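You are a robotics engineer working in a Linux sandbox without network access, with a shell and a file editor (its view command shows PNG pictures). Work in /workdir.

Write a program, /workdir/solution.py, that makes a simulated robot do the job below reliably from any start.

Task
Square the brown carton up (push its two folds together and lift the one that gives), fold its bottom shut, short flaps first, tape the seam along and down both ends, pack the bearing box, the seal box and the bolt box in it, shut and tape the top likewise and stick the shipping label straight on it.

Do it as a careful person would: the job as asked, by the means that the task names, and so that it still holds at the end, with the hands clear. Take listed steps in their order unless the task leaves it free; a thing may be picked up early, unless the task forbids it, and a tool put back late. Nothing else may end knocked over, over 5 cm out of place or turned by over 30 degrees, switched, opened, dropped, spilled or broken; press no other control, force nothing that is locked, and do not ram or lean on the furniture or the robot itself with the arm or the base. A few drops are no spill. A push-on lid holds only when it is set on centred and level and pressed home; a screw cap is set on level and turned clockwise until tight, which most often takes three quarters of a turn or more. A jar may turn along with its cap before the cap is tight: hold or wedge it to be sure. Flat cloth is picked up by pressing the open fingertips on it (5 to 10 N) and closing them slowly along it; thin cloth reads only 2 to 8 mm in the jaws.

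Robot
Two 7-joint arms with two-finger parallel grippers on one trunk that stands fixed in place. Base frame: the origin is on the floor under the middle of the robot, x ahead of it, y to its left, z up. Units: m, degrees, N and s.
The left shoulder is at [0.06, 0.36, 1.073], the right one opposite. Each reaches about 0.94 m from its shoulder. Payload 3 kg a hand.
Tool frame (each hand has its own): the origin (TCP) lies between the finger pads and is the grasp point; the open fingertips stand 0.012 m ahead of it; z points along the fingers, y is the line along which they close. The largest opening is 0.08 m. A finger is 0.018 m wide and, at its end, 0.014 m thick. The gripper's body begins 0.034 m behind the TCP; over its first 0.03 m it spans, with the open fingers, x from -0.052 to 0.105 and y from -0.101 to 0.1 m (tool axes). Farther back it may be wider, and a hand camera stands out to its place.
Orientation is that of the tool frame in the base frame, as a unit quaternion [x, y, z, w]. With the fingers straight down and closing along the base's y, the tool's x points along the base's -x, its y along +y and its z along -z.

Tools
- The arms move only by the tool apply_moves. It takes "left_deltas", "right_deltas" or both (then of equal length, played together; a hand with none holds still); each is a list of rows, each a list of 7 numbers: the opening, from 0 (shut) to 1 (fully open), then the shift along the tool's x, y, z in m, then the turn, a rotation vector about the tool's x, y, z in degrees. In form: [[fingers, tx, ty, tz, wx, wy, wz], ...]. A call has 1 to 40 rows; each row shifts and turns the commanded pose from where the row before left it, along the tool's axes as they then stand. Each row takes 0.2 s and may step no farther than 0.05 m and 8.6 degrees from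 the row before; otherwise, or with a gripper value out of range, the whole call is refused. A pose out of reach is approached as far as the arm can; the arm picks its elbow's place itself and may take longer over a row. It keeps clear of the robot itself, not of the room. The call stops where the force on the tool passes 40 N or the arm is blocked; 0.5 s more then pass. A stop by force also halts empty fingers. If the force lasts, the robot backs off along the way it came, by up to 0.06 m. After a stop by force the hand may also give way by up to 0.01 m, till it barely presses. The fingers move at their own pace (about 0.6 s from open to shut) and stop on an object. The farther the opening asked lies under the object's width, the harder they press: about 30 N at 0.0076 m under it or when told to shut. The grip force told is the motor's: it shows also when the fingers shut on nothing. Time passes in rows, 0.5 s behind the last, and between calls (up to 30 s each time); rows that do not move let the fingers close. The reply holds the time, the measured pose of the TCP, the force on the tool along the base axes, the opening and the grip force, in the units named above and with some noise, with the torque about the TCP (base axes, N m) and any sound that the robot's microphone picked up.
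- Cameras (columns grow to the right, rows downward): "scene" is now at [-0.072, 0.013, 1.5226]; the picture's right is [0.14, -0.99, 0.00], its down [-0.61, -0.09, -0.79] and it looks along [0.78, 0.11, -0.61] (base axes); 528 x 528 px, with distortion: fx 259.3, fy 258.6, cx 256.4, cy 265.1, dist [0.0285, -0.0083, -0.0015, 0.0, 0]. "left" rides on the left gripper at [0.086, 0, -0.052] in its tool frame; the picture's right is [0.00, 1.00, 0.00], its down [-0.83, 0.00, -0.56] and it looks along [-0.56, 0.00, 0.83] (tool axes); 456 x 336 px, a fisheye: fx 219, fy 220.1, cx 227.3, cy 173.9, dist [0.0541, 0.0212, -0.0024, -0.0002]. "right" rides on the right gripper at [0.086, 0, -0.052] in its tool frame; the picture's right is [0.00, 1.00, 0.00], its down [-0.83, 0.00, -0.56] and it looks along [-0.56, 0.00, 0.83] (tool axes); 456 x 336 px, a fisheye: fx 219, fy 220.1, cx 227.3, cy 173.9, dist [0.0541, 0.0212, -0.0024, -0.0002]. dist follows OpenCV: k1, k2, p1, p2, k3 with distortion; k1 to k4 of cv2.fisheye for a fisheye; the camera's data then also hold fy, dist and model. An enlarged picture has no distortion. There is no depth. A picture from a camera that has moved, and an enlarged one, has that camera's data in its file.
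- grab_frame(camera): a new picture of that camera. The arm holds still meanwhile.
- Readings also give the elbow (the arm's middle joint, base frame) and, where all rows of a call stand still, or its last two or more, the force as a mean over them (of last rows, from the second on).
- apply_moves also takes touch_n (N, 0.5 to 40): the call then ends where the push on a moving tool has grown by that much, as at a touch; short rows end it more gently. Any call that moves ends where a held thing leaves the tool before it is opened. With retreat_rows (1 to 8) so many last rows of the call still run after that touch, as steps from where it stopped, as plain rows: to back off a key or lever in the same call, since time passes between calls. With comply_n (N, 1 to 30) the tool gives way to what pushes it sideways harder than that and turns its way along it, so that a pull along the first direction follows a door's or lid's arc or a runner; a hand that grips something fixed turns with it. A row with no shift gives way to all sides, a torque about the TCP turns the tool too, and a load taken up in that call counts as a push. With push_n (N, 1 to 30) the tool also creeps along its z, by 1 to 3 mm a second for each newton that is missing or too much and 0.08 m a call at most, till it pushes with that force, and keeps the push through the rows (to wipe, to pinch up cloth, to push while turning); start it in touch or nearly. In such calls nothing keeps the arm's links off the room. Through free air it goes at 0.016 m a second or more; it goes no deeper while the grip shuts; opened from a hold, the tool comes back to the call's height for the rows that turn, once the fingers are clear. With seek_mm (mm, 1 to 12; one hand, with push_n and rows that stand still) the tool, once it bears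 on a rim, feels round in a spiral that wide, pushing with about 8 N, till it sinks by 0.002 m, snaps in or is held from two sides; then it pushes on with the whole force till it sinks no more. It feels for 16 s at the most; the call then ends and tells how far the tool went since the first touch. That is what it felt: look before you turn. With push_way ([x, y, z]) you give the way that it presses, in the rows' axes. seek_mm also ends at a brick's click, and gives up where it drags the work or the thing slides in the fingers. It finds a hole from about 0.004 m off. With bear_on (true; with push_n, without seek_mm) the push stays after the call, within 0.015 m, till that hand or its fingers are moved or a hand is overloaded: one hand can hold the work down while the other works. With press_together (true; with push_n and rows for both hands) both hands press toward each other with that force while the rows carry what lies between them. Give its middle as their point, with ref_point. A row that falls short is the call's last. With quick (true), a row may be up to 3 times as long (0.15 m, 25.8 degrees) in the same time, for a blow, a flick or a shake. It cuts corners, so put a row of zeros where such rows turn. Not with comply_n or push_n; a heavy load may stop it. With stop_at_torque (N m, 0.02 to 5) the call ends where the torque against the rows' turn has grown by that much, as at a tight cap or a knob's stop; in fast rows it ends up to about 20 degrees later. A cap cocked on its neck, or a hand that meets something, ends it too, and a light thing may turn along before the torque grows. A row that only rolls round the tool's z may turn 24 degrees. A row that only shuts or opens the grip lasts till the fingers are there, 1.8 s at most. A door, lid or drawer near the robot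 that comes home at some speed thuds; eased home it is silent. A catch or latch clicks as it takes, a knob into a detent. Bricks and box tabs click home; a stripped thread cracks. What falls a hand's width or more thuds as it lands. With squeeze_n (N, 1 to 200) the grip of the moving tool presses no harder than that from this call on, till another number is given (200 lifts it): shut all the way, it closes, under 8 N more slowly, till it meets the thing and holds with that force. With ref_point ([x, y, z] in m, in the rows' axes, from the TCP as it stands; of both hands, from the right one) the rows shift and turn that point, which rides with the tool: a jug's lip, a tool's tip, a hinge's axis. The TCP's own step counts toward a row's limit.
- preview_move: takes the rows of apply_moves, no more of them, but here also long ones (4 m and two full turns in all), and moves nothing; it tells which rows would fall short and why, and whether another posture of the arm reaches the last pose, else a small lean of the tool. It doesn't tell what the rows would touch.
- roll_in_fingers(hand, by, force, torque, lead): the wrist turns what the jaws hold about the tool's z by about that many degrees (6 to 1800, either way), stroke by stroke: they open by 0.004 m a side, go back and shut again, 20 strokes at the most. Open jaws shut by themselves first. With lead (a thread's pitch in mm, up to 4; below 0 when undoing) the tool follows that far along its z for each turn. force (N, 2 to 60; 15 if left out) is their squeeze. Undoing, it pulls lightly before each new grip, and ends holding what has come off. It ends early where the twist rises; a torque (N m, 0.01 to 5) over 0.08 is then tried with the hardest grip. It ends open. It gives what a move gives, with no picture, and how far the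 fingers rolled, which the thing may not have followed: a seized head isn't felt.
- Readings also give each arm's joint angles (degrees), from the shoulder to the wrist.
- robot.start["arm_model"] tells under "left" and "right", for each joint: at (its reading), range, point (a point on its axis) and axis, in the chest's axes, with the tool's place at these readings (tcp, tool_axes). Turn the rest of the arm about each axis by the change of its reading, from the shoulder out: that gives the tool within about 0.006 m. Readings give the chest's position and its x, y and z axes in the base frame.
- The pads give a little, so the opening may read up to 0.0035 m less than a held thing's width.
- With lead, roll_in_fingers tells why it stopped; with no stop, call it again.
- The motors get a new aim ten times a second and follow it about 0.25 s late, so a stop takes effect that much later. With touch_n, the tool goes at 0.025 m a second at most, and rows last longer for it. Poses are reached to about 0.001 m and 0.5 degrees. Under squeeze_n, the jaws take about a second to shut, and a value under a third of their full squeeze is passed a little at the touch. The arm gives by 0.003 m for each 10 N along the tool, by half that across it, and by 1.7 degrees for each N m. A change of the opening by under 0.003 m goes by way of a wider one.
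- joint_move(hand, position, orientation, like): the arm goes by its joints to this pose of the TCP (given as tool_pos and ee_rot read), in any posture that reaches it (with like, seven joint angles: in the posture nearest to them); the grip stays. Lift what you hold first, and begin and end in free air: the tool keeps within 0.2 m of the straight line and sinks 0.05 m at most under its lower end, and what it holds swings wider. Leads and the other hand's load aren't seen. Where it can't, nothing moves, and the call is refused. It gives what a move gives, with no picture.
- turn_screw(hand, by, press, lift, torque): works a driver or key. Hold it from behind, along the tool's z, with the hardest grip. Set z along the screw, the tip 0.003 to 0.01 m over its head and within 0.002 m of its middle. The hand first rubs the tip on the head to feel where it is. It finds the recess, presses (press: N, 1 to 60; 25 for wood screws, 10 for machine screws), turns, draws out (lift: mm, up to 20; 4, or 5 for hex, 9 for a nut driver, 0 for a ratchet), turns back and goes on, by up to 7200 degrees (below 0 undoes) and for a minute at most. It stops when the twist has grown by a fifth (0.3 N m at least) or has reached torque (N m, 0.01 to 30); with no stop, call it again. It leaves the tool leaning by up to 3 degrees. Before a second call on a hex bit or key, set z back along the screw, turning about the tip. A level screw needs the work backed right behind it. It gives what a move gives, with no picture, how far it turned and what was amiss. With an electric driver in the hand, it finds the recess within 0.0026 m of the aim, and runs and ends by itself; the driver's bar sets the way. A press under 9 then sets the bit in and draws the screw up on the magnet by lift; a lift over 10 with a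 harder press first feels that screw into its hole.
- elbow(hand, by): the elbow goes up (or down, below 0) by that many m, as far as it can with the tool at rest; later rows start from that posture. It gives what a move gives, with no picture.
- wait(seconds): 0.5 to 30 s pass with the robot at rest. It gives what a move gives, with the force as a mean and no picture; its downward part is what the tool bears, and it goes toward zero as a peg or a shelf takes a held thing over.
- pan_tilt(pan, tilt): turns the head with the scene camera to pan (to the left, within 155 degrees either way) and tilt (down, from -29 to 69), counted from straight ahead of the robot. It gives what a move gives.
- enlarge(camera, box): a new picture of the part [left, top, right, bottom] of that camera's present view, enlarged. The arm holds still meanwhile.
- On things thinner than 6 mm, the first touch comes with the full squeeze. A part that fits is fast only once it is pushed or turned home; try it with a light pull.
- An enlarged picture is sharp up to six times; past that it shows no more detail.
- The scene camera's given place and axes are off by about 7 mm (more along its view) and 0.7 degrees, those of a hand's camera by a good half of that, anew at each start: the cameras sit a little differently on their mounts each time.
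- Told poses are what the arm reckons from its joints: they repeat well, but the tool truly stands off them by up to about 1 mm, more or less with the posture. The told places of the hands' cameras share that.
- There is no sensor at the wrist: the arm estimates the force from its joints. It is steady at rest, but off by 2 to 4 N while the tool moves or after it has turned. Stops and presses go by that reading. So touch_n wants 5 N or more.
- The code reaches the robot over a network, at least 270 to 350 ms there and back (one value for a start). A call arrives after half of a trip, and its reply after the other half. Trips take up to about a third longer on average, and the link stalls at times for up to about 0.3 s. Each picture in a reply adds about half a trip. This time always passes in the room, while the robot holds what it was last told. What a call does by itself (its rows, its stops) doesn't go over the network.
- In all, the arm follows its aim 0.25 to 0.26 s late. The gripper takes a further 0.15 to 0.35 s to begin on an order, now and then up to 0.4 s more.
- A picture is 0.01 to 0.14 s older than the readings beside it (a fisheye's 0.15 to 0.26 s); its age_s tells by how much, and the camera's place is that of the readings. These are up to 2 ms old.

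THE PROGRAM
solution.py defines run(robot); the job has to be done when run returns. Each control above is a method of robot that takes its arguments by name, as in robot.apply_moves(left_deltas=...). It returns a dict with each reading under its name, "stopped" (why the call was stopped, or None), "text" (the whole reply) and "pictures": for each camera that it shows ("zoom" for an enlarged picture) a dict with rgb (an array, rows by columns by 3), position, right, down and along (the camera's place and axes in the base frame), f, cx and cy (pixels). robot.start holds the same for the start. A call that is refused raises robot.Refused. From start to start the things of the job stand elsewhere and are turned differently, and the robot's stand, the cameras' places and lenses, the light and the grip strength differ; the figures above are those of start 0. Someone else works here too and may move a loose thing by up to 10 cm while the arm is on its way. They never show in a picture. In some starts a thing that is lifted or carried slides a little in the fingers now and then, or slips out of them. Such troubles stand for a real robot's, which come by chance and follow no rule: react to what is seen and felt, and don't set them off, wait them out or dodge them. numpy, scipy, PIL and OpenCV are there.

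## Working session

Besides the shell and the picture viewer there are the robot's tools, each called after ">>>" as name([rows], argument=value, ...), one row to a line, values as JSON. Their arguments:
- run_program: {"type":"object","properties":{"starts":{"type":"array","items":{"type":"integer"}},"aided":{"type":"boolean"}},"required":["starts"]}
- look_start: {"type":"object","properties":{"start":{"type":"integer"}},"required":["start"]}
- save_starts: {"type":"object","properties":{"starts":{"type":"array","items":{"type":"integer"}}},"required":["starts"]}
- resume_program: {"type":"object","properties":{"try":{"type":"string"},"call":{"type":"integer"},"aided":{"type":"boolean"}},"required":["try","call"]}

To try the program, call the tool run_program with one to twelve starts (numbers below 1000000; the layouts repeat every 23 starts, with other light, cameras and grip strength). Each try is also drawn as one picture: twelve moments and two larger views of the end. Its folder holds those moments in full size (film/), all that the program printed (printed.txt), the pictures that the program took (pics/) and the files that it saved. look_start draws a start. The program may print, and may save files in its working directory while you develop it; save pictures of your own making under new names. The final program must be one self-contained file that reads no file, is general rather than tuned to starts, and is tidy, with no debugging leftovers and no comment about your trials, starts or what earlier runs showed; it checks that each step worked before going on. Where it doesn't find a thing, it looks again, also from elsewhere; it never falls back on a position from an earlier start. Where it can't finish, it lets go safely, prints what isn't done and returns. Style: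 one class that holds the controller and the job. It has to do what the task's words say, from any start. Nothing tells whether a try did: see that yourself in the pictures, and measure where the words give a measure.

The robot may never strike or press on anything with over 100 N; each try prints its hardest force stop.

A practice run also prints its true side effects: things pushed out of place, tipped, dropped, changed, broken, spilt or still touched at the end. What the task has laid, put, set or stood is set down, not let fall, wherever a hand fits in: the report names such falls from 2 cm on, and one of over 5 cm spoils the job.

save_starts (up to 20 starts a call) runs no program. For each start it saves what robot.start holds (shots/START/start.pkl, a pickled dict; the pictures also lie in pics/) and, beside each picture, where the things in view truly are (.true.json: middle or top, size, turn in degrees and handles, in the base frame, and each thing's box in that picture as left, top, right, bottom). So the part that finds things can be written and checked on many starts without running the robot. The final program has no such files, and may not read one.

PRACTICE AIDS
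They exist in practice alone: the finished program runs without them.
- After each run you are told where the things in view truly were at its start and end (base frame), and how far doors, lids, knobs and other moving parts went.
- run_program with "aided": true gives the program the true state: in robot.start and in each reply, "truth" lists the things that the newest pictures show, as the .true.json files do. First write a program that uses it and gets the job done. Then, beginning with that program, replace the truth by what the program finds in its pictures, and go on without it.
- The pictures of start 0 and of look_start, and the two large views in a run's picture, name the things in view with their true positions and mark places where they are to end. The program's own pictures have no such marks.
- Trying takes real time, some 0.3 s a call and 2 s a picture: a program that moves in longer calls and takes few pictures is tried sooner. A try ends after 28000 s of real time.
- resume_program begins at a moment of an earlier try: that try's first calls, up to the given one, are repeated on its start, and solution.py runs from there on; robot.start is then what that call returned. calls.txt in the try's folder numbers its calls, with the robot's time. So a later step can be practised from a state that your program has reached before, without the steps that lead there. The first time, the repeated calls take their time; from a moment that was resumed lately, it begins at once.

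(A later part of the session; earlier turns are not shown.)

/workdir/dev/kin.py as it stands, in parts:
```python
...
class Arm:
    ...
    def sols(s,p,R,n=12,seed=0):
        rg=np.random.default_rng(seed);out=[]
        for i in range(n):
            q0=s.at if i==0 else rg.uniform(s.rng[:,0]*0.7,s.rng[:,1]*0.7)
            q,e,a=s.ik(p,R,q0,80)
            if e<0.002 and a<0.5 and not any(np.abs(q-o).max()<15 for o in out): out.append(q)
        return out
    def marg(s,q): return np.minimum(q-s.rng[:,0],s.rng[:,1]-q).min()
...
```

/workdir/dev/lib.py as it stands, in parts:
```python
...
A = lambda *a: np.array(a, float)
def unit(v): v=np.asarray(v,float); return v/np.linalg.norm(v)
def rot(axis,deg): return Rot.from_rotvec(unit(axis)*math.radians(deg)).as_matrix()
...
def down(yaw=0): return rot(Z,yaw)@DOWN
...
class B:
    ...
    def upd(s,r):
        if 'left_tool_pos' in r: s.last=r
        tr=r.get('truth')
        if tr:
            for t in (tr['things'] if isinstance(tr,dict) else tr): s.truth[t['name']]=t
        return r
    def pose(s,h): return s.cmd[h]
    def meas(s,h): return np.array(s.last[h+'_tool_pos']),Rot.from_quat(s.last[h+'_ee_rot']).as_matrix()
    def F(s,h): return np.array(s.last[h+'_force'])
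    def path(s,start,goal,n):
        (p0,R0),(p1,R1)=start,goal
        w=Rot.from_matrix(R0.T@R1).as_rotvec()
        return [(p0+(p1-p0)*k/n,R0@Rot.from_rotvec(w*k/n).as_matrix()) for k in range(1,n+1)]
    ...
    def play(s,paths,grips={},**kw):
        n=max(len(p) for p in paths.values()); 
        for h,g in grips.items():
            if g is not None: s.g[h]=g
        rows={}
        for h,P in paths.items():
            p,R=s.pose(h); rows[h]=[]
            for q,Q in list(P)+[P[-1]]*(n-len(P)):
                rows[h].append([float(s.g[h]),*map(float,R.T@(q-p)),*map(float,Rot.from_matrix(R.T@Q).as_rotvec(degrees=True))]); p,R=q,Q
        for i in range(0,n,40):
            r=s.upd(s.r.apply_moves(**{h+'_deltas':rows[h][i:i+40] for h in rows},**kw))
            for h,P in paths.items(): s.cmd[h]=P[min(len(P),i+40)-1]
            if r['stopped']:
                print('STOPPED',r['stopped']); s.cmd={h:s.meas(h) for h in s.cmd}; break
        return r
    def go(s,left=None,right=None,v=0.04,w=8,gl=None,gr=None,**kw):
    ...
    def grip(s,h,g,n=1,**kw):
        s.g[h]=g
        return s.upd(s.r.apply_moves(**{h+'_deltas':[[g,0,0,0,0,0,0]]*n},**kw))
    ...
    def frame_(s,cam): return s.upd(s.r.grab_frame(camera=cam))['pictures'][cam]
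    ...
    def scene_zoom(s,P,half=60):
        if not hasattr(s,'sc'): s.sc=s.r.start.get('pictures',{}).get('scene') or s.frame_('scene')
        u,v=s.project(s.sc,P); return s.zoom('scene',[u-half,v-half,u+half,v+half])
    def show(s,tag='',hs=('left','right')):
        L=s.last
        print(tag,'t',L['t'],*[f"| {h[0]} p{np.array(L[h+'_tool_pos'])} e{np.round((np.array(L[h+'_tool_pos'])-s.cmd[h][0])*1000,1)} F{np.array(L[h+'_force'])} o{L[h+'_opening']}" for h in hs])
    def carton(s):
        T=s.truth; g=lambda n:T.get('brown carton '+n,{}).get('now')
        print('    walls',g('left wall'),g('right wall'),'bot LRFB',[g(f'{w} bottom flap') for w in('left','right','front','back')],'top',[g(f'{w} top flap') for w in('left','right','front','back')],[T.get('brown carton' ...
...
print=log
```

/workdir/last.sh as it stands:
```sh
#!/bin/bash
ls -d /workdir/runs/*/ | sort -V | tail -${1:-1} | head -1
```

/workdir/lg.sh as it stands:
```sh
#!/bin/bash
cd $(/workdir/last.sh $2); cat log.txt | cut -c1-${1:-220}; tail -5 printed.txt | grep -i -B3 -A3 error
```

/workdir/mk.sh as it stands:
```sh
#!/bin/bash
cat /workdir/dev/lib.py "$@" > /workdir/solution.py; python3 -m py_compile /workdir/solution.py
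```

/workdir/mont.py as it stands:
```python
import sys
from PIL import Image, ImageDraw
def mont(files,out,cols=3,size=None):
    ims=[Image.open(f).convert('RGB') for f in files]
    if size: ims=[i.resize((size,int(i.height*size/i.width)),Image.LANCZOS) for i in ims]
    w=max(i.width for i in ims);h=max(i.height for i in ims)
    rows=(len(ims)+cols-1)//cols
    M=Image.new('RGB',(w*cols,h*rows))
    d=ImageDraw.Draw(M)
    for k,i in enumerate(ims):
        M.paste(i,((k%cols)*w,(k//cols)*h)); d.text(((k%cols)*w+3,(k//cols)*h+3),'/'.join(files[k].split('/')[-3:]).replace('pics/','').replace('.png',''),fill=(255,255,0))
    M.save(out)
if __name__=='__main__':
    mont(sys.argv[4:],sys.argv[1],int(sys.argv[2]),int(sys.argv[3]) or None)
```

View /tmp/m.png

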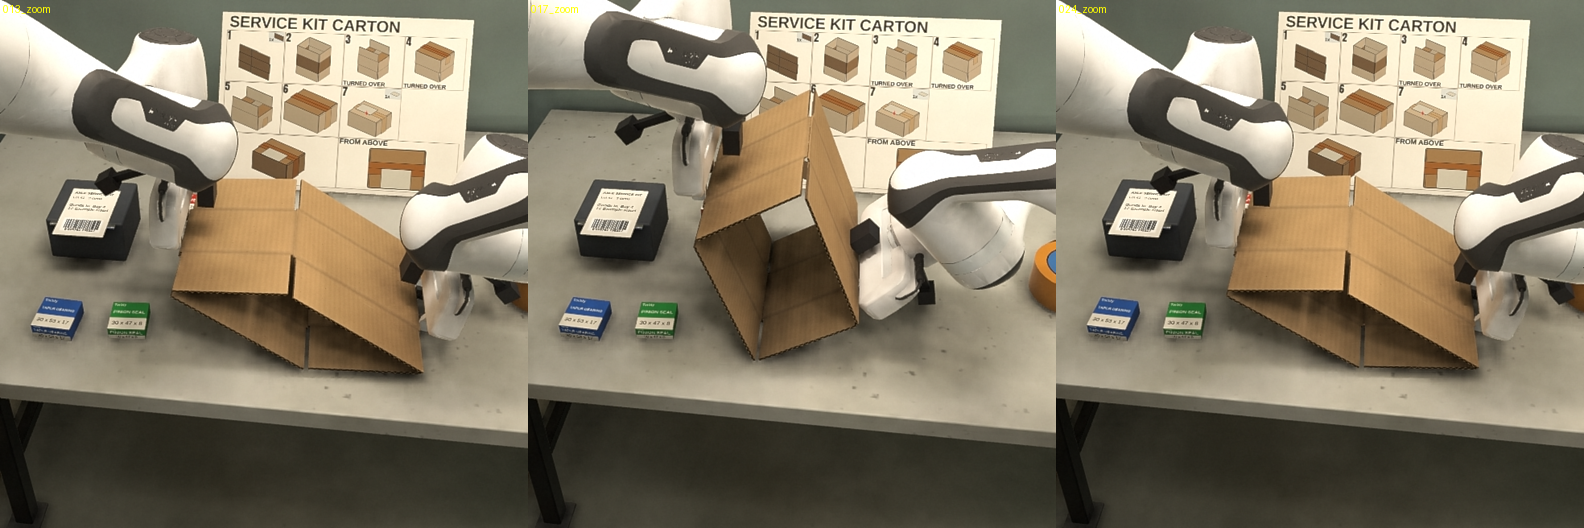

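```bash
cd /workdir; cat > dev/sq.py <<'EOF'
L,W=0.21,0.15
def sq_pose(a,x,yM,pre):
    """a: opening angle; hands pinch the two folds, diagonal brought level"""
    ar=math.radians(a)
    d=math.sqrt(L*L+W*W+2*L*W*math.cos(ar))
    gC=math.atan2(L*math.sin(ar),W+L*math.cos(ar))
    phi=gC*np.interp(a,[12,45],[1,0])
    hC=W*math.sin(gC-phi); hA=hC+d*math.sin(phi)
    half=d*math.cos(phi)/2+0.0036*math.sin(ar/2)-0.0005
    tl=np.interp(a,[40,110],[0,25]); tr=np.interp(a,[60,110],[0,10])
    RL=rot(X,-tl)@down(-90); RR=rot(X,tr)@down(90)
    zt=np.interp(a,[5,30],[0.0045,0.0])
    lift=np.interp(a,[12,45],[0,0.004])
    pA=A(x,yM+half-pre,0.7436+hA+lift); pC=A(x,yM-half+pre,0.7436+hC+lift)
    pL=pA-RL@A(-0.009,0,zt); pR=pC-RR@A(-0.009,0,zt)
    pL[2]=max(pL[2],0.753); pR[2]=max(pR[2],0.753)
    return (pL,RL),(pR,RR)
def square(b,x,yM,top=100,verbose=False):
    b.go(right=(A(x,yM-0.2,0.85),down(90)),left=(A(x,yM+0.2,0.85),down(-90)),gl=0.6,gr=0.6)
    l,r=sq_pose(2,x,yM,-0.006)
    b.go(left=l[0]+A(0,0,0.01),right=r[0]+A(0,0,0.01),v=0.02); b.go(left=l,right=r,v=0.003)
    l,r=sq_pose(2,x,yM,0.016); b.go(left=l,right=r,v=0.004)
    sweep(b,x,yM,2,top)
PRE=lambda a:np.interp(a,[2,6,12,25,45],[0.016,0.016,0.011,0.007,0.003])
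def sweep(b,x,yM,a0,a1):
    aa=[a0]
    while abs(aa[-1]-a1)>1e-6: aa.append(aa[-1]+np.clip(a1-aa[-1],-3,1 if aa[-1]<12 else 3))
    P=[sq_pose(a,x,yM,PRE(a)) for a in aa[1:]]
    b.play({'left':[p[0] for p in P],'right':[p[1] for p in P]})
EOF
cat > dev/e4.py <<'EOF'
def run(robot):
    b=B(robot)
    x=0.73; yM=-0.0155
    square(b,x,yM,10); a0=10
    def to(a1):
        nonlocal a0
        sweep(b,x,yM,a0,a1); a0=a1
        e=(b.meas('left')[0]-b.cmd['left'][0])[1]-(b.meas('right')[0]-b.cmd['right'][0])[1]
        print(a1,'wall',b.truth['brown carton left wall']['now'],'tilt',b.truth['brown carton']['tilt'],'e',round(e*500,1),'F',round((b.F('left')[1]-b.F('right')[1])/2,1),b.F('left')[2],b.F('right')[2])
        return e*500
    for a in(15,25,40,60,80,95): to(a)
    b.scene_zoom(A(x,0.0,0.85),80)
    for a in range(90,0,-5):
        if to(a)<1.2: break
    for a in(95,105,115,125): to(a)
    b.scene_zoom(A(x,0.0,0.85),80)
    for a in range(120,0,-5):
        if to(a)<0.5: break
    b.go(left=b.pose('left')[0]+A(0,0.05,0),right=b.pose('right')[0]-A(0,0.05,0),v=0.005); b.carton()
    b.upd(robot.wait(seconds=10)); b.carton()
    b.scene_zoom(A(x,0.0,0.85),80)
EOF
./mk.sh dev/sq.py dev/e4.py
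```

```text
(no output)
```

>>> run_program(starts=[8], aided=true)

```text
start 8: the program ran to its end; ended at 47 s after 22 calls; force stops 0; side effects: none; picture: runs/011_start8/film.png
truly, at the start (base frame, m): brown carton middle [0.73, 0.06, 0.742], turned -90.0 degrees; bearing box middle [0.65, 0.34, 0.752], turned -93.0 degrees; brown carton inside top [0.685, 0.06, 0.818], turned -90.0 degrees; seal box middle [0.66, 0.24, 0.75], turned -86.0 degrees; bolt box middle [0.91, 0.175, 0.757], turned -93.0 degrees; shipping label middle [0.815, 0.335, 0.815], turned -90.0 degrees; brown carton back bottom flap middle [0.641, -0.09, 0.751], turned to 0.0 degrees (shut 90.0, open 0.0); brown carton back wall middle [0.73, -0.09, 0.751], turned to 178.0 degrees (shut 90.0, open 0.0); brown carton front bottom flap middle [0.641, 0.06, 0.742], turned to 0.0 degrees (shut 90.0, open 0.0); brown carton left bottom flap middle [0.645, 0.09, 0.748], turned to 0.0 degrees (shut 90.0, open 0.0); brown carton left wall middle [0.73, 0.09, 0.748], turned to 2.0 degrees (shut 90.0, open 0.0); brown carton back top flap middle [0.819, -0.09, 0.751], turned to 0.0 degrees (shut 90.0, open 0.0); label feeder middle [0.841, 0.335, 0.777], turned -90.0 degrees; blue tape gun middle [0.754, -0.356, 0.769], turned 10.0 degrees; brown carton front top flap middle [0.819, 0.06, 0.742], turned to 0.0 degrees (shut 90.0, open 0.0); brown carton left top flap middle [0.815, 0.09, 0.748], turned to 0.0 degrees (shut 90.0, open 0.0)
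truly, at the end (base frame, m): brown carton middle [0.73, 0.05, 0.742], turned -90.0 degrees; bearing box middle [0.65, 0.34, 0.752], turned -93.0 degrees; brown carton inside top [0.685, 0.05, 0.819], turned -90.0 degrees; seal box middle [0.66, 0.24, 0.75], turned -86.0 degrees; bolt box middle [0.91, 0.175, 0.757], turned -93.0 degrees; shipping label middle [0.815, 0.335, 0.815], turned -90.0 degrees; brown carton left wall middle [0.73, 0.126, 0.813], turned to 65.9 degrees (shut 90.0, open 0.0); brown carton right wall middle [0.73, -0.087, 0.811], turned to 65.9 degrees (shut 90.0, open 0.0); brown carton left top flap middle [0.815, 0.126, 0.813], turned to 0.0 degrees (shut 90.0, open 0.0); brown carton left bottom flap middle [0.645, 0.126, 0.813], turned to 0.0 degrees (shut 90.0, open 0.0); brown carton right bottom flap middle [0.645, -0.087, 0.811], turned to 0.0 degrees (shut 90.0, open 0.0); brown carton right top flap middle [0.815, -0.087, 0.811], turned to -0.0 degrees (shut 90.0, open 0.0); brown carton back wall middle [0.73, -0.011, 0.882], turned to 114.1 degrees (shut 90.0, open 0.0); brown carton back top flap middle [0.819, -0.011, 0.882], turned to 0.0 degrees (shut 90.0, open 0.0); brown carton back bottom flap middle [0.641, -0.011, 0.882], turned to 0.0 degrees (shut 90.0, open 0.0); brown carton front top flap middle [0.819, 0.05, 0.742], turned to -0.0 degrees (shut 90.0, open 0.0)
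truly, parts that move: brown carton back bottom flap turns from 90 (shut) to 0 (open) degrees: 0 at the start, 0 to 0 on the way, 0 at the end; brown carton back wall turns from 90 (shut) to 0 (open) degrees: 178 at the start, 45 to 178 on the way, 114.1 at the end; brown carton front bottom flap turns from 90 (shut) to 0 (open) degrees: 0 at the start, 0 to 0 on the way, -0 at the end; brown carton left bottom flap turns from 90 (shut) to 0 (open) degrees: 0 at the start, 0 to 0 on the way, 0 at the end; brown carton left wall turns from 90 (shut) to 0 (open) degrees: 2 at the start, 2 to 135 on the way, 65.9 at the end; brown carton back top flap turns from 90 (shut) to 0 (open) degrees: 0 at the start, 0 to 0 on the way, 0 at the end; brown carton front top flap turns from 90 (shut) to 0 (open) degrees: 0 at the start, 0 to 0 on the way, -0 at the end; brown carton left top flap turns from 90 (shut) to 0 (open) degrees: 0 at the start, 0 to 0 on the way, 0 at the end
```

```bash
cd /workdir; ./lg.sh; cd $(./last.sh); python3 ../../mont.py /tmp/m.png 3 0 pics/*zoom.png
```

```text
15 wall 13.7 tilt 12 e 10.9 F 16.2 3.0 7.3
25 wall 21.6 tilt 17 e 8.2 F 11.4 4.7 4.8
40 wall 37.6 tilt 18 e 5.1 F 6.1 2.2 6.5
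60 wall 58.6 tilt 23 e 4.4 F 5.5 3.7 7.9
80 wall 80.6 tilt 31 e 3.7 F 4.2 4.9 8.0
95 wall 98.2 tilt 35 e 1.0 F -0.6 2.5 6.7
90 wall 93.6 tilt 34 e 0.6 F -0.5 1.6 6.7
95 wall 98.8 tilt 35 e 0.3 F -0.2 1.9 5.2
105 wall 108.9 tilt 38 e 0.1 F -1.5 1.1 5.1
115 wall 120.2 tilt 40 e 0.7 F -1.4 2.1 3.4
125 wall 135.0 tilt 43 e 2.1 F 3.0 4.5 5.6
120 wall 129.8 tilt 42 e 0.3 F -2.2 1.7 5.5
    walls 65.9 65.9 bot LRFB [0.0, 0.0, -0.0, 0.0] top [0.0, -0.0, -0.0, 0.0] [[0.73, 0.05, 0.742], -90.0, 0]
    walls 65.9 65.9 bot LRFB [0.0, 0.0, -0.0, 0.0] top [0.0, -0.0, -0.0, 0.0] [[0.73, 0.05, 0.742], -90.0, 0]
```

View /tmp/m.png

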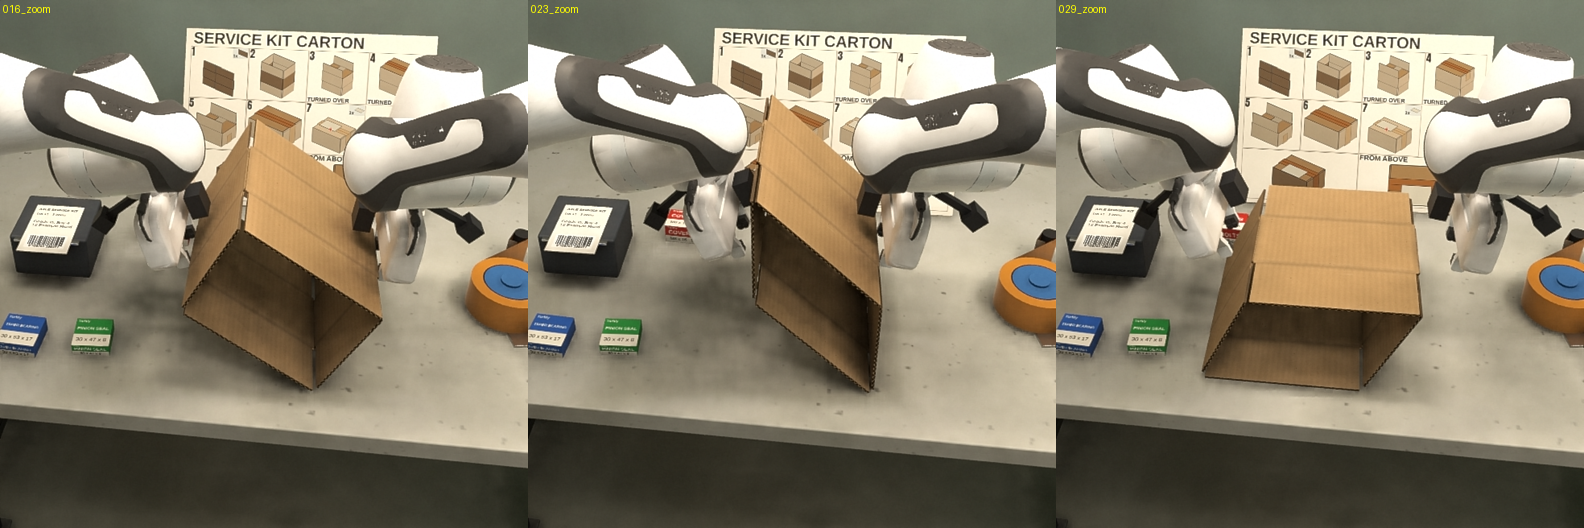

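```bash
cd /workdir
cat > dev/gun.py <<'EOF'
ROLLER=A(-0.215,-0.033,0)
def gun_pose(c,n,w,th):
    """roller centre c, n: direction into the surface, w: from gun toward wrist, th: lean"""
    u=rot(w,-th)@unit(n); v=np.cross(w,u); R=np.column_stack([-u,v,-np.asarray(w,float)])
    return np.asarray(c,float)-R@ROLLER,R
def pick_gun(b,H0=A(0.665,-0.389,0.769),yaw=10):
    R=down(yaw); H=H0-R[:,0]*0.02
    b.go(right=[(H+A(0,0,0.12),R)],gr=1)
    b.go(right=(H,R),v=0.015); b.grip('right',0); b.go(right=H+A(0,0,0.2),v=0.03)
EOF
cat > dev/e5.py <<'EOF'
def run(robot):
    b=B(robot)
    pick_gun(b)
    x=0.73; zt=0.7525; w=-X
    b.go(left=A(0.80,0.14,0.80),gl=0.3); b.go(left=A(0.80,0.14,0.763),v=0.01); b.go(left=A(0.80,0.14,0.755),v=0.003)
    b.go(right=[(A(0.6,-0.3,1.05),down(10)),gun_pose(A(x,-0.17,zt+0.07),-Z,w,25)]); print(b.last['right_joint angles'])
    b.go(right=gun_pose(A(x,-0.17,zt+0.02),-Z,w,25),v=0.01); b.show()
    def to(y,z,th,n=5,pic=True,dn=None):
        nonlocal cur
        P=[gun_pose(A(x,*(cur[:2]+(A(y,z)-cur[:2])*k/n)),-Z,w,cur[2]+(th-cur[2])*k/n) for k in range(1,n+1)]
        r=b.play({'right':P}); cur=A(y,z,th); b.show((y,round(z,4),th),['right']); 
        if 'sound' in r['text'] or 'hear' in r['text']: print(r['text'].split('\n')[-2:])
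        if pic: b.scene_zoom(A(x,y-0.03,z+0.02),30)
    cur=A(-0.17,zt+0.02,25)
    to(-0.17,zt+0.013,25,pic=False); to(-0.17,zt+0.010,25,pic=False); to(-0.17,zt+0.008,25)
    to(-0.15,zt+0.008,25); to(-0.10,zt+0.008,25); 
    to(-0.06,zt+0.03,25); to(-0.05,zt+0.04,45); to(-0.05,zt+0.05,65); to(-0.04,zt+0.06,80); to(-0.01,zt+0.08,80)
    print([k for k in b.truth if 'carton' not in k])
EOF
./mk.sh dev/gun.py dev/e5.py
```

```text
(no output)
```

>>> run_program(starts=[8], aided=true)

```text
start 8: the program ran to its end; ended at 49 s after 27 calls; force stops 0; side effects: pk carton left top is still touched; pk gun is still touched; picture: runs/012_start8/film.png
truly, at the start (base frame, m): brown carton middle [0.73, 0.06, 0.742], turned -90.0 degrees; bearing box middle [0.65, 0.34, 0.752], turned -93.0 degrees; brown carton inside top [0.685, 0.06, 0.818], turned -90.0 degrees; seal box middle [0.66, 0.24, 0.75], turned -86.0 degrees; bolt box middle [0.91, 0.175, 0.757], turned -93.0 degrees; shipping label middle [0.815, 0.335, 0.815], turned -90.0 degrees; brown carton back bottom flap middle [0.641, -0.09, 0.751], turned to 0.0 degrees (shut 90.0, open 0.0); brown carton back wall middle [0.73, -0.09, 0.751], turned to 178.0 degrees (shut 90.0, open 0.0); brown carton front bottom flap middle [0.641, 0.06, 0.742], turned to 0.0 degrees (shut 90.0, open 0.0); brown carton left bottom flap middle [0.645, 0.09, 0.748], turned to 0.0 degrees (shut 90.0, open 0.0); brown carton left wall middle [0.73, 0.09, 0.748], turned to 2.0 degrees (shut 90.0, open 0.0); brown carton back top flap middle [0.819, -0.09, 0.751], turned to 0.0 degrees (shut 90.0, open 0.0); label feeder middle [0.841, 0.335, 0.777], turned -90.0 degrees; blue tape gun middle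 [0.754, -0.356, 0.769], turned 10.0 degrees; brown carton front top flap middle [0.819, 0.06, 0.742], turned to 0.0 degrees (shut 90.0, open 0.0); brown carton left top flap middle [0.815, 0.09, 0.748], turned to 0.0 degrees (shut 90.0, open 0.0)
truly, at the end (base frame, m): brown carton middle [0.731, 0.06, 0.742], turned -90.0 degrees; bearing box middle [0.65, 0.34, 0.752], turned -93.0 degrees; brown carton inside top [0.687, 0.06, 0.819], turned -90.0 degrees; seal box middle [0.66, 0.24, 0.75], turned -86.0 degrees; bolt box middle [0.91, 0.175, 0.757], turned -93.0 degrees; shipping label middle [0.815, 0.335, 0.815], turned -90.0 degrees; brown carton left top flap middle [0.816, 0.09, 0.748], turned to 0.3 degrees (shut 90.0, open 0.0); brown carton front top flap middle [0.82, 0.06, 0.742], turned to 0.0 degrees (shut 90.0, open 0.0); brown carton left wall middle [0.731, 0.09, 0.748], turned to 2.0 degrees (shut 90.0, open 0.0); blue tape gun middle [0.735, -0.158, 0.859], turned 88.0 degrees; brown carton left bottom flap middle [0.646, 0.09, 0.748], turned to 0.0 degrees (shut 90.0, open 0.0); brown carton front bottom flap middle [0.642, 0.06, 0.742], turned to -0.0 degrees (shut 90.0, open 0.0); brown carton right wall middle [0.731, -0.12, 0.744], turned to 2.0 degrees (shut 90.0, open 0.0); brown carton back wall middle [0.731, -0.09, 0.751], turned to 178.0 degrees (shut 90.0, open 0.0); brown carton right top flap middle [0.815, -0.12, 0.744], turned to -0.0 degrees (shut 90.0, open 0.0); label feeder middle [0.841, 0.335, 0.777], turned -90.0 degrees
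truly, parts that move: brown carton back bottom flap turns from 90 (shut) to 0 (open) degrees: 0 at the start, 0 to 0 on the way, 0 at the end; brown carton back wall turns from 90 (shut) to 0 (open) degrees: 178 at the start, 178 to 178 on the way, 178 at the end; brown carton front bottom flap turns from 90 (shut) to 0 (open) degrees: 0 at the start, 0 to 0 on the way, -0 at the end; brown carton left bottom flap turns from 90 (shut) to 0 (open) degrees: 0 at the start, 0 to 0 on the way, 0 at the end; brown carton left wall turns from 90 (shut) to 0 (open) degrees: 2 at the start, 2 to 2 on the way, 2 at the end; brown carton back top flap turns from 90 (shut) to 0 (open) degrees: 0 at the start, 0 to 0 on the way, 0 at the end; brown carton front top flap turns from 90 (shut) to 0 (open) degrees: 0 at the start, 0 to 0 on the way, 0 at the end; brown carton left top flap turns from 90 (shut) to 0 (open) degrees: 0 at the start, 0 to 0.3 on the way, 0.3 at the end
```

```bash
cd /workdir; ./lg.sh; cd $(./last.sh); python3 ../../mont.py /tmp/m.png 4 400 pics/*zoom.png
```

```text
[81.6, 63.4, -76.6, 122.7, -163.6, 41.1, 74.4]
 t 25.6 | l p[0.8013 0.1397 0.7606] e[ 1.3 -0.3  5.6] F[-1.9 -0.8  9. ] o0.0235 | r p[ 0.7297 -0.291   1.0051] e[-0.3 -0.2 51.7] F[-0.3 -1.9 -2.9] o0.0218
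(-0.17, 0.7655, 25) t 27.5 | r p[ 0.7298 -0.2907  0.998 ] e[-0.2  0.1 51.6] F[-0.2 -0.8 -3.7] o0.0218
(-0.17, 0.7625, 25) t 29.4 | r p[ 0.7292 -0.2906  0.9956] e[-0.8  0.2 52.2] F[ 0.6  0.6 -4.3] o0.0218
(-0.17, 0.7605, 25) t 31.2 | r p[ 0.7295 -0.2908  0.993 ] e[-0.5 -0.  51.6] F[ 0.6  1.  -4.2] o0.0218
(-0.15, 0.7605, 25) t 33.8 | r p[ 0.7294 -0.2708  0.9928] e[-0.6 -0.  51.4] F[-1.5 -0.5 -3.4] o0.0218
(-0.1, 0.7605, 25) t 36.2 | r p[ 0.7308 -0.2207  0.9924] e[ 0.8  0.1 51. ] F[-0.2  0.4 -3.2] o0.0218
(-0.06, 0.7825, 25) t 38.6 | r p[ 0.7305 -0.1811  1.0149] e[ 0.5 -0.3 51.5] F[-0.3 -1.  -2.3] o0.0218
(-0.05, 0.7925, 45) t 41.0 | r p[ 0.7301 -0.2246  0.9725] e[ 0.1  0.8 51.3] F[-1.   0.6 -2.8] o0.0218
(-0.05, 0.8025, 65) t 43.4 | r p[ 0.7307 -0.2589  0.9148] e[ 0.7 -0.1 51.3] F[-1.9  0.6 -4.2] o0.0218
(-0.04, 0.8125, 80) t 45.8 | r p[ 0.7319 -0.2583  0.8692] e[ 1.9 -0.8 51.9] F[-1.4  0.8 -4.1] o0.0218
(-0.01, 0.8325, 80) t 48.4 | r p[ 0.7323 -0.2274  0.8893] e[ 2.3  0.1 52. ] F[-0.2  0.1 -5.8] o0.0218
['bearing box', 'seal box', 'bolt box', 'shipping label', 'label feeder', 'blue tape gun']
```

View /tmp/m.png

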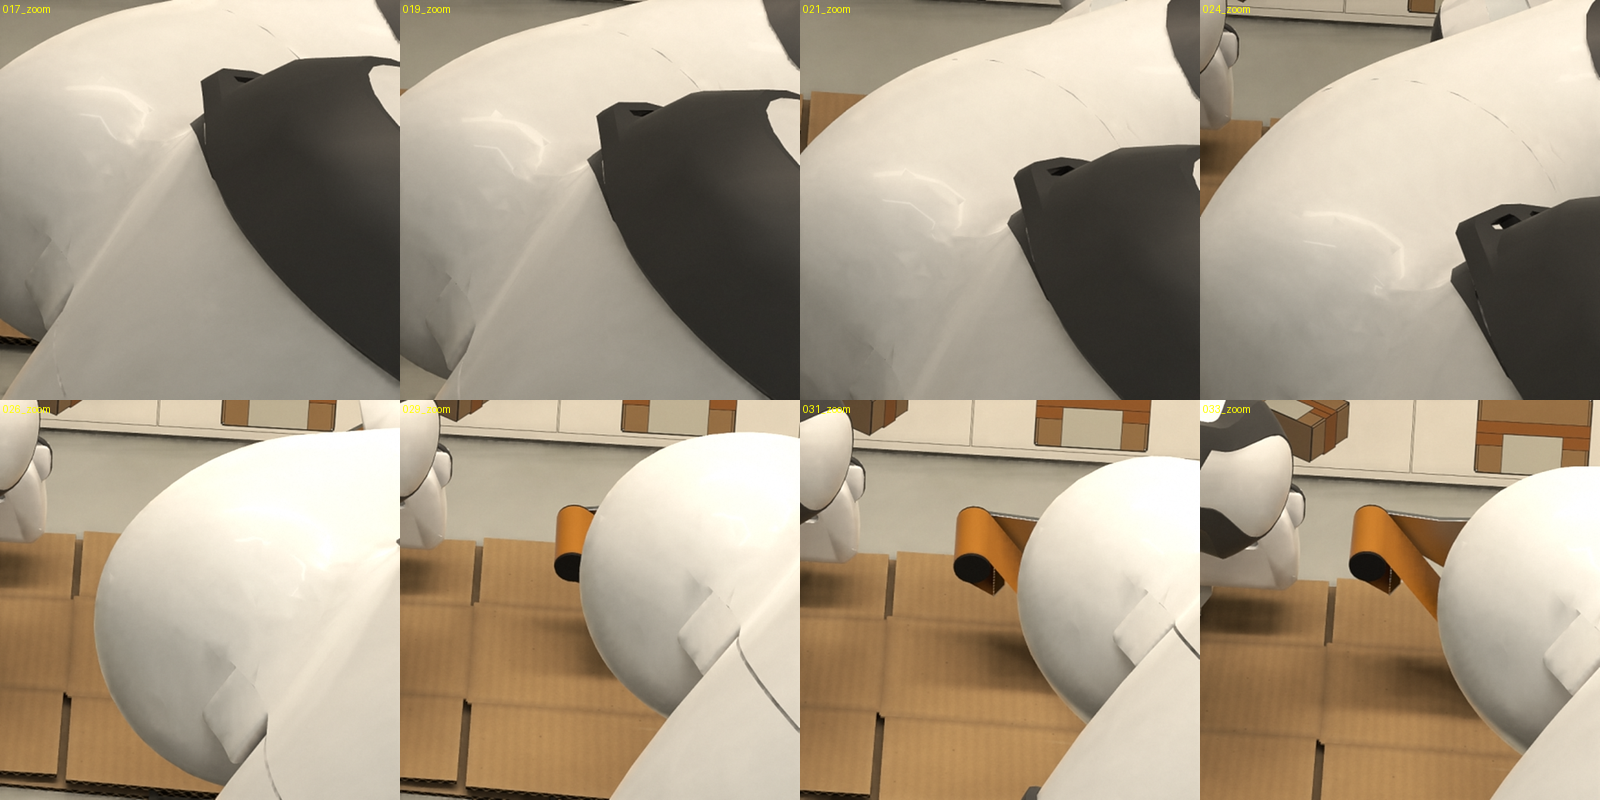

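```bash
cd /workdir; python3 - <<'EOF'
s=open('/workdir/dev/lib.py').read()
s=s.replace("""            if r['stopped']:
                print('STOPPED'""","""            extra=[l for l in r['text'].split('\\n') if not l.startswith(('t:','left_','right_','left joints','right joints','chest','head'))]
            if extra: print('   TEXT',extra)
            if r['stopped']:
                print('STOPPED'""")
open('/workdir/dev/lib.py','w').write(s)
EOF
cat > dev/e5.py <<'EOF'
def run(robot):
    b=B(robot)
    pick_gun(b)
    y=-0.10; zt=0.7525; w=-Y
    b.go(left=(A(0.70,0.10,0.80),down(0)),gl=0.3); b.go(left=A(0.70,0.10,0.765),v=0.01); b.go(left=A(0.70,0.10,0.757),v=0.003)
    b.go(right=[(A(0.65,-0.3,1.05),down(60)),gun_pose(A(0.76,y,zt+0.07),-Z,w,25)]); print(b.last['right_joint angles'])
    b.go(right=gun_pose(A(0.76,y,zt+0.02),-Z,w,25),v=0.01); b.show()
    def to(x,z,th,n=5,pic=True,dn=None):
        nonlocal cur
        P=[]
        for k in range(1,n+1):
            c=cur+(A(x,z,th)-cur)*k/n; P.append(gun_pose(A(c[0],y,c[1]),-Z,w,c[2]))
        r=b.play({'right':P}); cur=A(x,z,th); b.show((x,round(z,4),th),['right']); 
        if pic: b.scene_zoom(A(x+0.03,y,z+0.02),25)
    cur=A(0.76,zt+0.02,25)
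    to(0.76,zt+0.013,25,pic=False); to(0.76,zt+0.010,25,pic=False); to(0.76,zt+0.008,25)
    to(0.74,zt+0.008,25); to(0.69,zt+0.008,25); 
    to(0.66,zt+0.03,25); to(0.65,zt+0.04,45); to(0.65,zt+0.05,65); to(0.64,zt+0.06,80); to(0.60,zt+0.08,80)
    print([k for k in b.truth if 'carton' not in k])
EOF
./mk.sh dev/gun.py dev/e5.py
```

```text
(no output)
```

>>> run_program(starts=[8], aided=true)

```text
start 8: the program ran to its end; ended at 44 s after 27 calls; force stops 0; side effects: pk carton left is still touched; pk gun is still touched; picture: runs/013_start8/film.png
truly, at the start (base frame, m): brown carton middle [0.73, 0.06, 0.742], turned -90.0 degrees; bearing box middle [0.65, 0.34, 0.752], turned -93.0 degrees; brown carton inside top [0.685, 0.06, 0.818], turned -90.0 degrees; seal box middle [0.66, 0.24, 0.75], turned -86.0 degrees; bolt box middle [0.91, 0.175, 0.757], turned -93.0 degrees; shipping label middle [0.815, 0.335, 0.815], turned -90.0 degrees; brown carton back bottom flap middle [0.641, -0.09, 0.751], turned to 0.0 degrees (shut 90.0, open 0.0); brown carton back wall middle [0.73, -0.09, 0.751], turned to 178.0 degrees (shut 90.0, open 0.0); brown carton front bottom flap middle [0.641, 0.06, 0.742], turned to 0.0 degrees (shut 90.0, open 0.0); brown carton left bottom flap middle [0.645, 0.09, 0.748], turned to 0.0 degrees (shut 90.0, open 0.0); brown carton left wall middle [0.73, 0.09, 0.748], turned to 2.0 degrees (shut 90.0, open 0.0); brown carton back top flap middle [0.819, -0.09, 0.751], turned to 0.0 degrees (shut 90.0, open 0.0); label feeder middle [0.841, 0.335, 0.777], turned -90.0 degrees; blue tape gun middle [0.754, -0.356, 0.769], turned 10.0 degrees; brown carton front top flap middle [0.819, 0.06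, 0.742], turned to 0.0 degrees (shut 90.0, open 0.0); brown carton left top flap middle [0.815, 0.09, 0.748], turned to 0.0 degrees (shut 90.0, open 0.0)
truly, at the end (base frame, m): brown carton middle [0.731, 0.06, 0.742], turned -90.0 degrees; bearing box middle [0.65, 0.34, 0.752], turned -93.0 degrees; brown carton inside top [0.686, 0.06, 0.818], turned -90.0 degrees; seal box middle [0.66, 0.24, 0.75], turned -86.0 degrees; bolt box middle [0.91, 0.175, 0.757], turned -93.0 degrees; shipping label middle [0.815, 0.335, 0.815], turned -90.0 degrees; brown carton left wall middle [0.731, 0.09, 0.748], turned to 2.0 degrees (shut 90.0, open 0.0); brown carton left bottom flap middle [0.646, 0.091, 0.748], turned to 0.0 degrees (shut 90.0, open 0.0); brown carton front bottom flap middle [0.642, 0.06, 0.742], turned to 0.1 degrees (shut 90.0, open 0.0); blue tape gun middle [0.777, -0.195, 0.99], turned 10.0 degrees; brown carton left top flap middle [0.816, 0.09, 0.748], turned to 0.0 degrees (shut 90.0, open 0.0); brown carton front top flap middle [0.82, 0.06, 0.742], turned to -0.0 degrees (shut 90.0, open 0.0); brown carton back wall middle [0.731, -0.09, 0.751], turned to 178.0 degrees (shut 90.0, open 0.0); brown carton back bottom flap middle [0.642, -0.089, 0.751], turned to 0.0 degrees (shut 90.0, open 0.0); brown carton back top flap middle [0.82, -0.09, 0.751], turned to 0.0 degrees (shut 90.0, open 0.0); brown carton right bottom flap middle [0.646, -0.12, 0.744], turned to -0.0 degrees (shut 90.0, open 0.0)
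truly, parts that move: brown carton back bottom flap turns from 90 (shut) to 0 (open) degrees: 0 at the start, 0 to 0 on the way, 0 at the end; brown carton back wall turns from 90 (shut) to 0 (open) degrees: 178 at the start, 178 to 178 on the way, 178 at the end; brown carton front bottom flap turns from 90 (shut) to 0 (open) degrees: 0 at the start, 0 to 0.1 on the way, 0.1 at the end; brown carton left bottom flap turns from 90 (shut) to 0 (open) degrees: 0 at the start, 0 to 0 on the way, 0 at the end; brown carton left wall turns from 90 (shut) to 0 (open) degrees: 2 at the start, 2 to 2 on the way, 2 at the end; brown carton back top flap turns from 90 (shut) to 0 (open) degrees: 0 at the start, 0 to 0 on the way, 0 at the end; brown carton front top flap turns from 90 (shut) to 0 (open) degrees: 0 at the start, 0 to 0 on the way, -0 at the end; brown carton left top flap turns from 90 (shut) to 0 (open) degrees: 0 at the start, 0 to 0 on the way, 0 at the end
```

```bash
cd /workdir; ./lg.sh; cd $(./last.sh); python3 ../../mont.py /tmp/m.png 4 400 pics/*zoom.png
```

```text
   TEXT ['right hand out of reach, approached as far as the arm can: row 14 (row 14: the arm is stretched; short by 0.005 m and 2.0 degrees)']
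[4.4, 56.4, 0.3, 35.5, 16.5, 119.8, -13.5]
   TEXT ['right hand out of reach, approached as far as the arm can: row 1 (row 1: the arm is stretched; short by 0.009 m and 0.0 degrees)']
 t 20.8 | l p[0.7007 0.0996 0.7621] e[ 0.7 -0.4  5.1] F[-1.6 -1.9  8.9] o0.0235 | r p[ 0.7156 -0.2424  1.0368] e[-165.2 -142.4   83.4] F[ 3.3  0.8 -0.8] o0.0218
(0.76, 0.7655, 25) t 23.0 | r p[ 0.7167 -0.2379  1.0357] e[-164.1 -137.9   89.3] F[3.3 0.9 1.1] o0.0218
(0.76, 0.7625, 25) t 25.8 | r p[ 0.7168 -0.2359  1.034 ] e[-164.  -135.9   90.6] F[ 2.6 -1.3  0.3] o0.0218
(0.76, 0.7605, 25) t 27.8 | r p[ 0.7172 -0.235   1.0337] e[-163.6 -135.    92.3] F[ 2.   0.  -0.8] o0.0218
   TEXT ['right hand out of reach, approached as far as the arm can: row 2 (row 2: the arm is stretched; short by 0.005 m and 0.0 degrees)']
(0.74, 0.7605, 25) t 30.0 | r p[ 0.7187 -0.237   1.0306] e[-142.1 -137.    89.2] F[ 3.8  0.8 -1.3] o0.0218
   TEXT ['right hand out of reach, approached as far as the arm can: row 1 (row 1: the arm is stretched; short by 0.008 m and 0.0 degrees)']
(0.69, 0.7605, 25) t 31.9 | r p[ 0.7192 -0.2391  1.0289] e[ -91.6 -139.1   87.5] F[ 2.7  0.4 -1.9] o0.0218
(0.66, 0.7825, 25) t 34.4 | r p[ 0.7224 -0.2736  1.0173] e[ -58.4 -173.6   53.9] F[ 3.5  0.9 -0.1] o0.0218
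   TEXT ['right hand out of reach, approached as far as the arm can: row 4 (row 4: the arm is stretched; short by 0.012 m and 3.0 degrees)']
(0.65, 0.7925, 45) t 36.9 | r p[ 0.718  -0.2377  1.0278] e[-107.4 -137.7  106.6] F[ 1.4 -0.4 -2. ] o0.0221
   TEXT ['right hand out of reach, approached as far as the arm can: row 2 (row 2: the arm is stretched; short by 0.014 m and 4.0 degrees)']
(0.65, 0.8025, 65) t 38.9 | r p[ 0.7178 -0.2245  1.0315] e[-141.  -124.5  168. ] F[ 1.2  0.  -1.7] o0.0218
   TEXT ['right hand out of reach, approached as far as the arm can: row 1 (row 1: the arm is stretched; short by 0.005 m and 1.0 degrees)']
(0.64, 0.8125, 80) t 40.5 | r p[ 0.7174 -0.2207  1.0307] e[-140.1 -120.7  213.4] F[ 2.9 -0.7 -1.9] o0.0218
   TEXT ['right hand out of reach, approached as far as the arm can: row 1 (row 1: the arm is stretched; short by 0.006 m and 0.0 degrees)']
(0.6, 0.8325, 80) t 43.2 | r p[ 0.7182 -0.2227  1.0287] e[ -99.3 -122.7  191.4] F[ 1.5 -0.1 -0.7] o0.0218
['bearing box', 'seal box', 'bolt box', 'shipping label', 'label feeder', 'blue tape gun']
```

View /tmp/m.png

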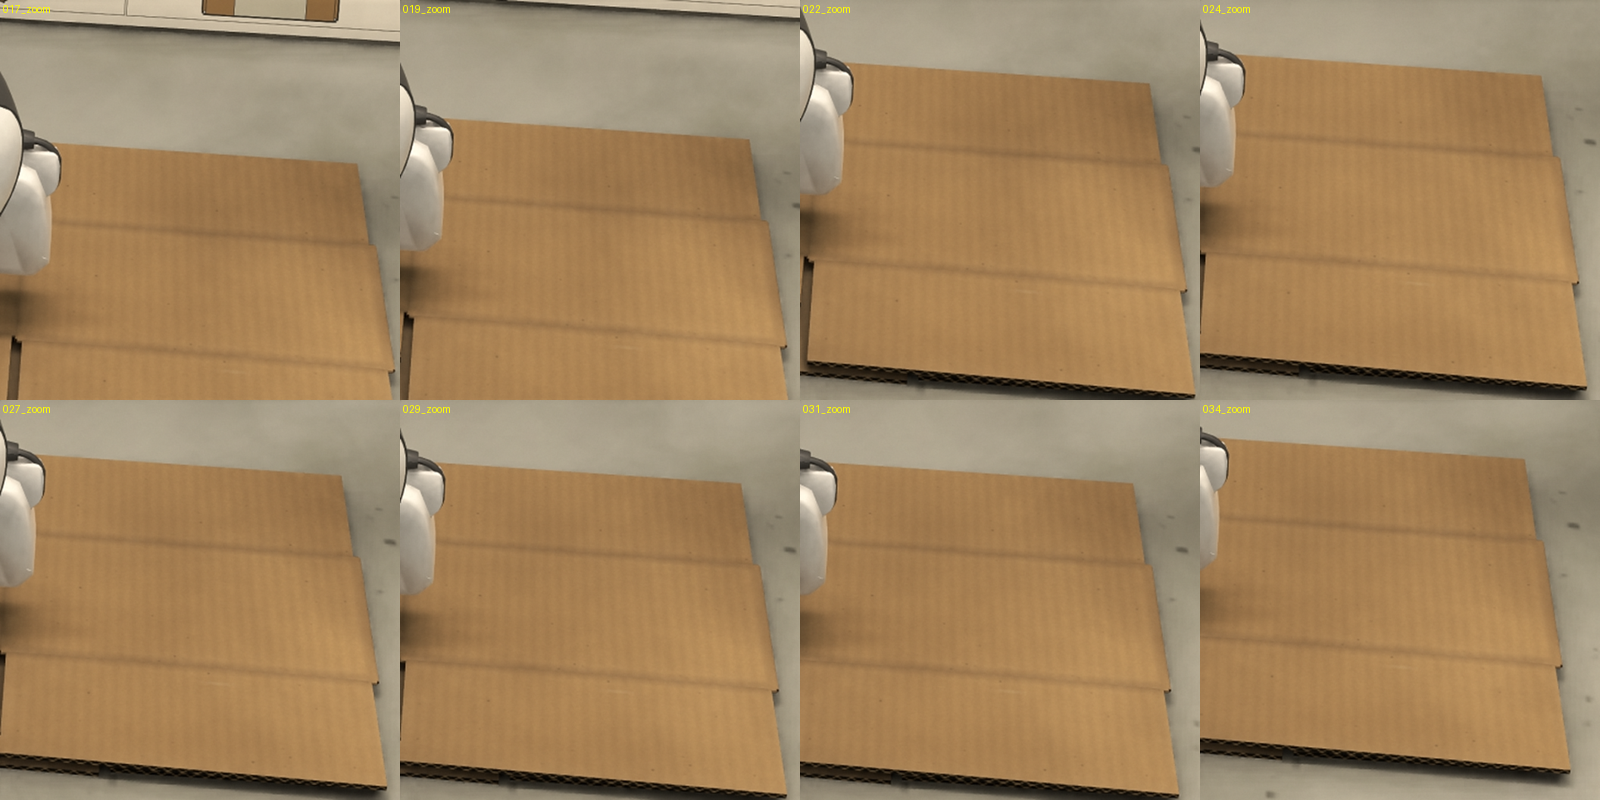

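```bash
cd /workdir
python3 - <<'EOF'
s=open('/workdir/dev/lib.py').read()
s=s.replace("""            if r['stopped']:
                print('STOPPED',r['stopped']); s.cmd={h:s.meas(h) for h in s.cmd}; break""","""            if r['stopped']:
                s.cmd={h:s.meas(h) for h in s.cmd}; break
            if 'out of reach' in r['text']: raise RuntimeError('reach '+str(r['left_joint angles'])+str(r['right_joint angles']))""")
open('/workdir/dev/lib.py','w').write(s)
EOF
cat > dev/p1.py <<'EOF'
import sys; sys.path.insert(0,'/workdir/dev')
from lib import *; from kin import *
from builtins import print
exec(open('/workdir/dev/gun.py').read())
arm=ARM['right']
def tape_path(c,psi,top,lam0=50):
    h=A(math.cos(math.radians(psi)),math.sin(math.radians(psi)),0); t=np.cross(Z,h); w=-h
    P=[]
    def add(s,z,lam): P.append(gun_pose(A(*c,0)+t*s+Z*z,-Z,w,lam))
    add(-0.14,top-0.04,lam0); add(-0.12,top-0.04,lam0); add(-0.12,top,lam0)
    for s,l in zip(np.linspace(-0.11,0.11,8),np.linspace(30,-20,8)): add(s,top+0.012,l)
    add(0.12,top,-45); add(0.12,top-0.05,-45); add(0.125,top-0.05,-20); add(0.16,top-0.04,-20)
    return P
def track(arm,P,q):
    Q=[]
    for p,R in P:
        q,e,a=arm.ik(p,R,q,25,margin=2)
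        if e>0.002 or a>0.7: return None
        Q.append(q)
    return np.array(Q)
if __name__=='__main__':
  for c in((0.62,-0.05),(0.62,0.05),(0.70,-0.05)):
    for psi in(0,20,35,50,65,90):
        for top in(0.845,0.92):
            P=tape_path(c,psi,top); res=[]
            for q in arm.sols(*P[0],n=10):
                Q=track(arm,P,q)
                if Q is not None: res.append((min(arm.marg(x) for x in Q),Q[:,3].min(),Q))
            res.sort(key=lambda r:-r[0])
            print(c,psi,top,[(round(m),round(k),np.round(Q[0]).astype(int).tolist(),np.round(Q[-1]).astype(int).tolist()) for m,k,Q in res[:1]],len(res))
EOF
time python3 dev/p1.py
```

```text
(0.62, -0.05) 0 0.845 [] 0
(0.62, -0.05) 0 0.92 [] 0
(0.62, -0.05) 20 0.845 [] 0
(0.62, -0.05) 20 0.92 [] 0
(0.62, -0.05) 35 0.845 [] 0
(0.62, -0.05) 35 0.92 [] 0
(0.62, -0.05) 50 0.845 [] 0
(0.62, -0.05) 50 0.92 [] 0
(0.62, -0.05) 65 0.845 [(10, 46, [-6, 75, 17, 46, 89, 62, 107], [-52, 34, 89, 146, 146, 45, -32])] 2
(0.62, -0.05) 65 0.92 [(7, 53, [-7, 65, 18, 53, 89, 60, 110], [54, -12, -14, 148, 148, 50, -1])] 2
(0.62, -0.05) 90 0.845 [] 0
(0.62, -0.05) 90 0.92 [] 0
(0.62, 0.05) 0 0.845 [(10, 63, [-90, -56, 113, 142, -152, 55, 89], [-83, -71, 112, 79, -56, 29, -74])] 2
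(0.62, 0.05) 0 0.92 [(3, 64, [98, 43, -80, 144, -160, 51, 82], [80, 46, -35, 78, -88, 47, -74])] 2
(0.62, 0.05) 20 0.845 [] 0
(0.62, 0.05) 20 0.92 [] 0
(0.62, 0.05) 35 0.845 [] 0
(0.62, 0.05) 35 0.92 [] 0
(0.62, 0.05) 50 0.845 [] 0
(0.62, 0.05) 50 0.92 [] 0
(0.62, 0.05) 65 0.845 [] 0
(0.62, 0.05) 65 0.92 [] 0
(0.62, 0.05) 90 0.845 [] 0
(0.62, 0.05) 90 0.92 [] 0
(0.7, -0.05) 0 0.845 [] 0
(0.7, -0.05) 0 0.92 [] 0
(0.7, -0.05) 20 0.845 [] 0
(0.7, -0.05) 20 0.92 [] 0
(0.7, -0.05) 35 0.845 [] 0
(0.7, -0.05) 35 0.92 [] 0
(0.7, -0.05) 50 0.845 [] 0
(0.7, -0.05) 50 0.92 [] 0
(0.7, -0.05) 65 0.845 [] 0
(0.7, -0.05) 65 0.92 [] 0
(0.7, -0.05) 90 0.845 [] 0
(0.7, -0.05) 90 0.92 [] 0
real	0m26.787s
user	0m16.734s
sys	0m0.142s
```

```bash
cd /workdir; cat > dev/e5.py <<'EOF'
def run(robot):
    b=B(robot)
    pick_gun(b)
    b.upd(robot.pan_tilt(pan=-5,tilt=55)); b.sc=b.frame_('scene')
    z=0.725; w=Z; xe=0.515
    b.go(left=A(0.5,0.45,1.05))
    b.go(right=[gun_pose(A(0.47,0.05,0.95),X,w,25),gun_pose(A(0.47,0.05,z),X,w,25)]); print(b.last['right_joint angles']); b.show('',['right'])
    def to(x,y,th,n=5,pic=True):
        nonlocal cur
        P=[]
        for k in range(1,n+1):
            c=cur+(A(x,y,th)-cur)*k/n; P.append(gun_pose(A(c[0],c[1],z),X,w,c[2]))
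        r=b.play({'right':P}); cur=A(x,y,th)
        p,R=b.meas('right'); d=p+R@ROLLER-A(x,y,z)
        print((round(x,4),round(y,4),th),'roller err',np.round(d*1000,1),'F',b.F('right'),b.last['right_torque'],b.last['right_opening'])
        if pic: b.scene_zoom(A(x,y+0.03,z+0.02),22)
        return d
    cur=A(0.47,0.05,25)
    x=0.49; to(x,0.05,25,pic=False)
    while x<0.54:
        x+=0.004
        if to(x,0.05,25,2,pic=False)[0]<-0.005: break
    to(x,0.05,25,1)
    to(x,0.04,25,pic=False);to(x,0.03,25); to(x,-0.02,25); 
    to(x-0.03,-0.05,25); to(x-0.04,-0.06,45); to(x-0.05,-0.06,65); to(x-0.06,-0.07,80); to(x-0.08,-0.10,80)
EOF
./mk.sh dev/gun.py dev/e5.py
```

```text
(no output)
```

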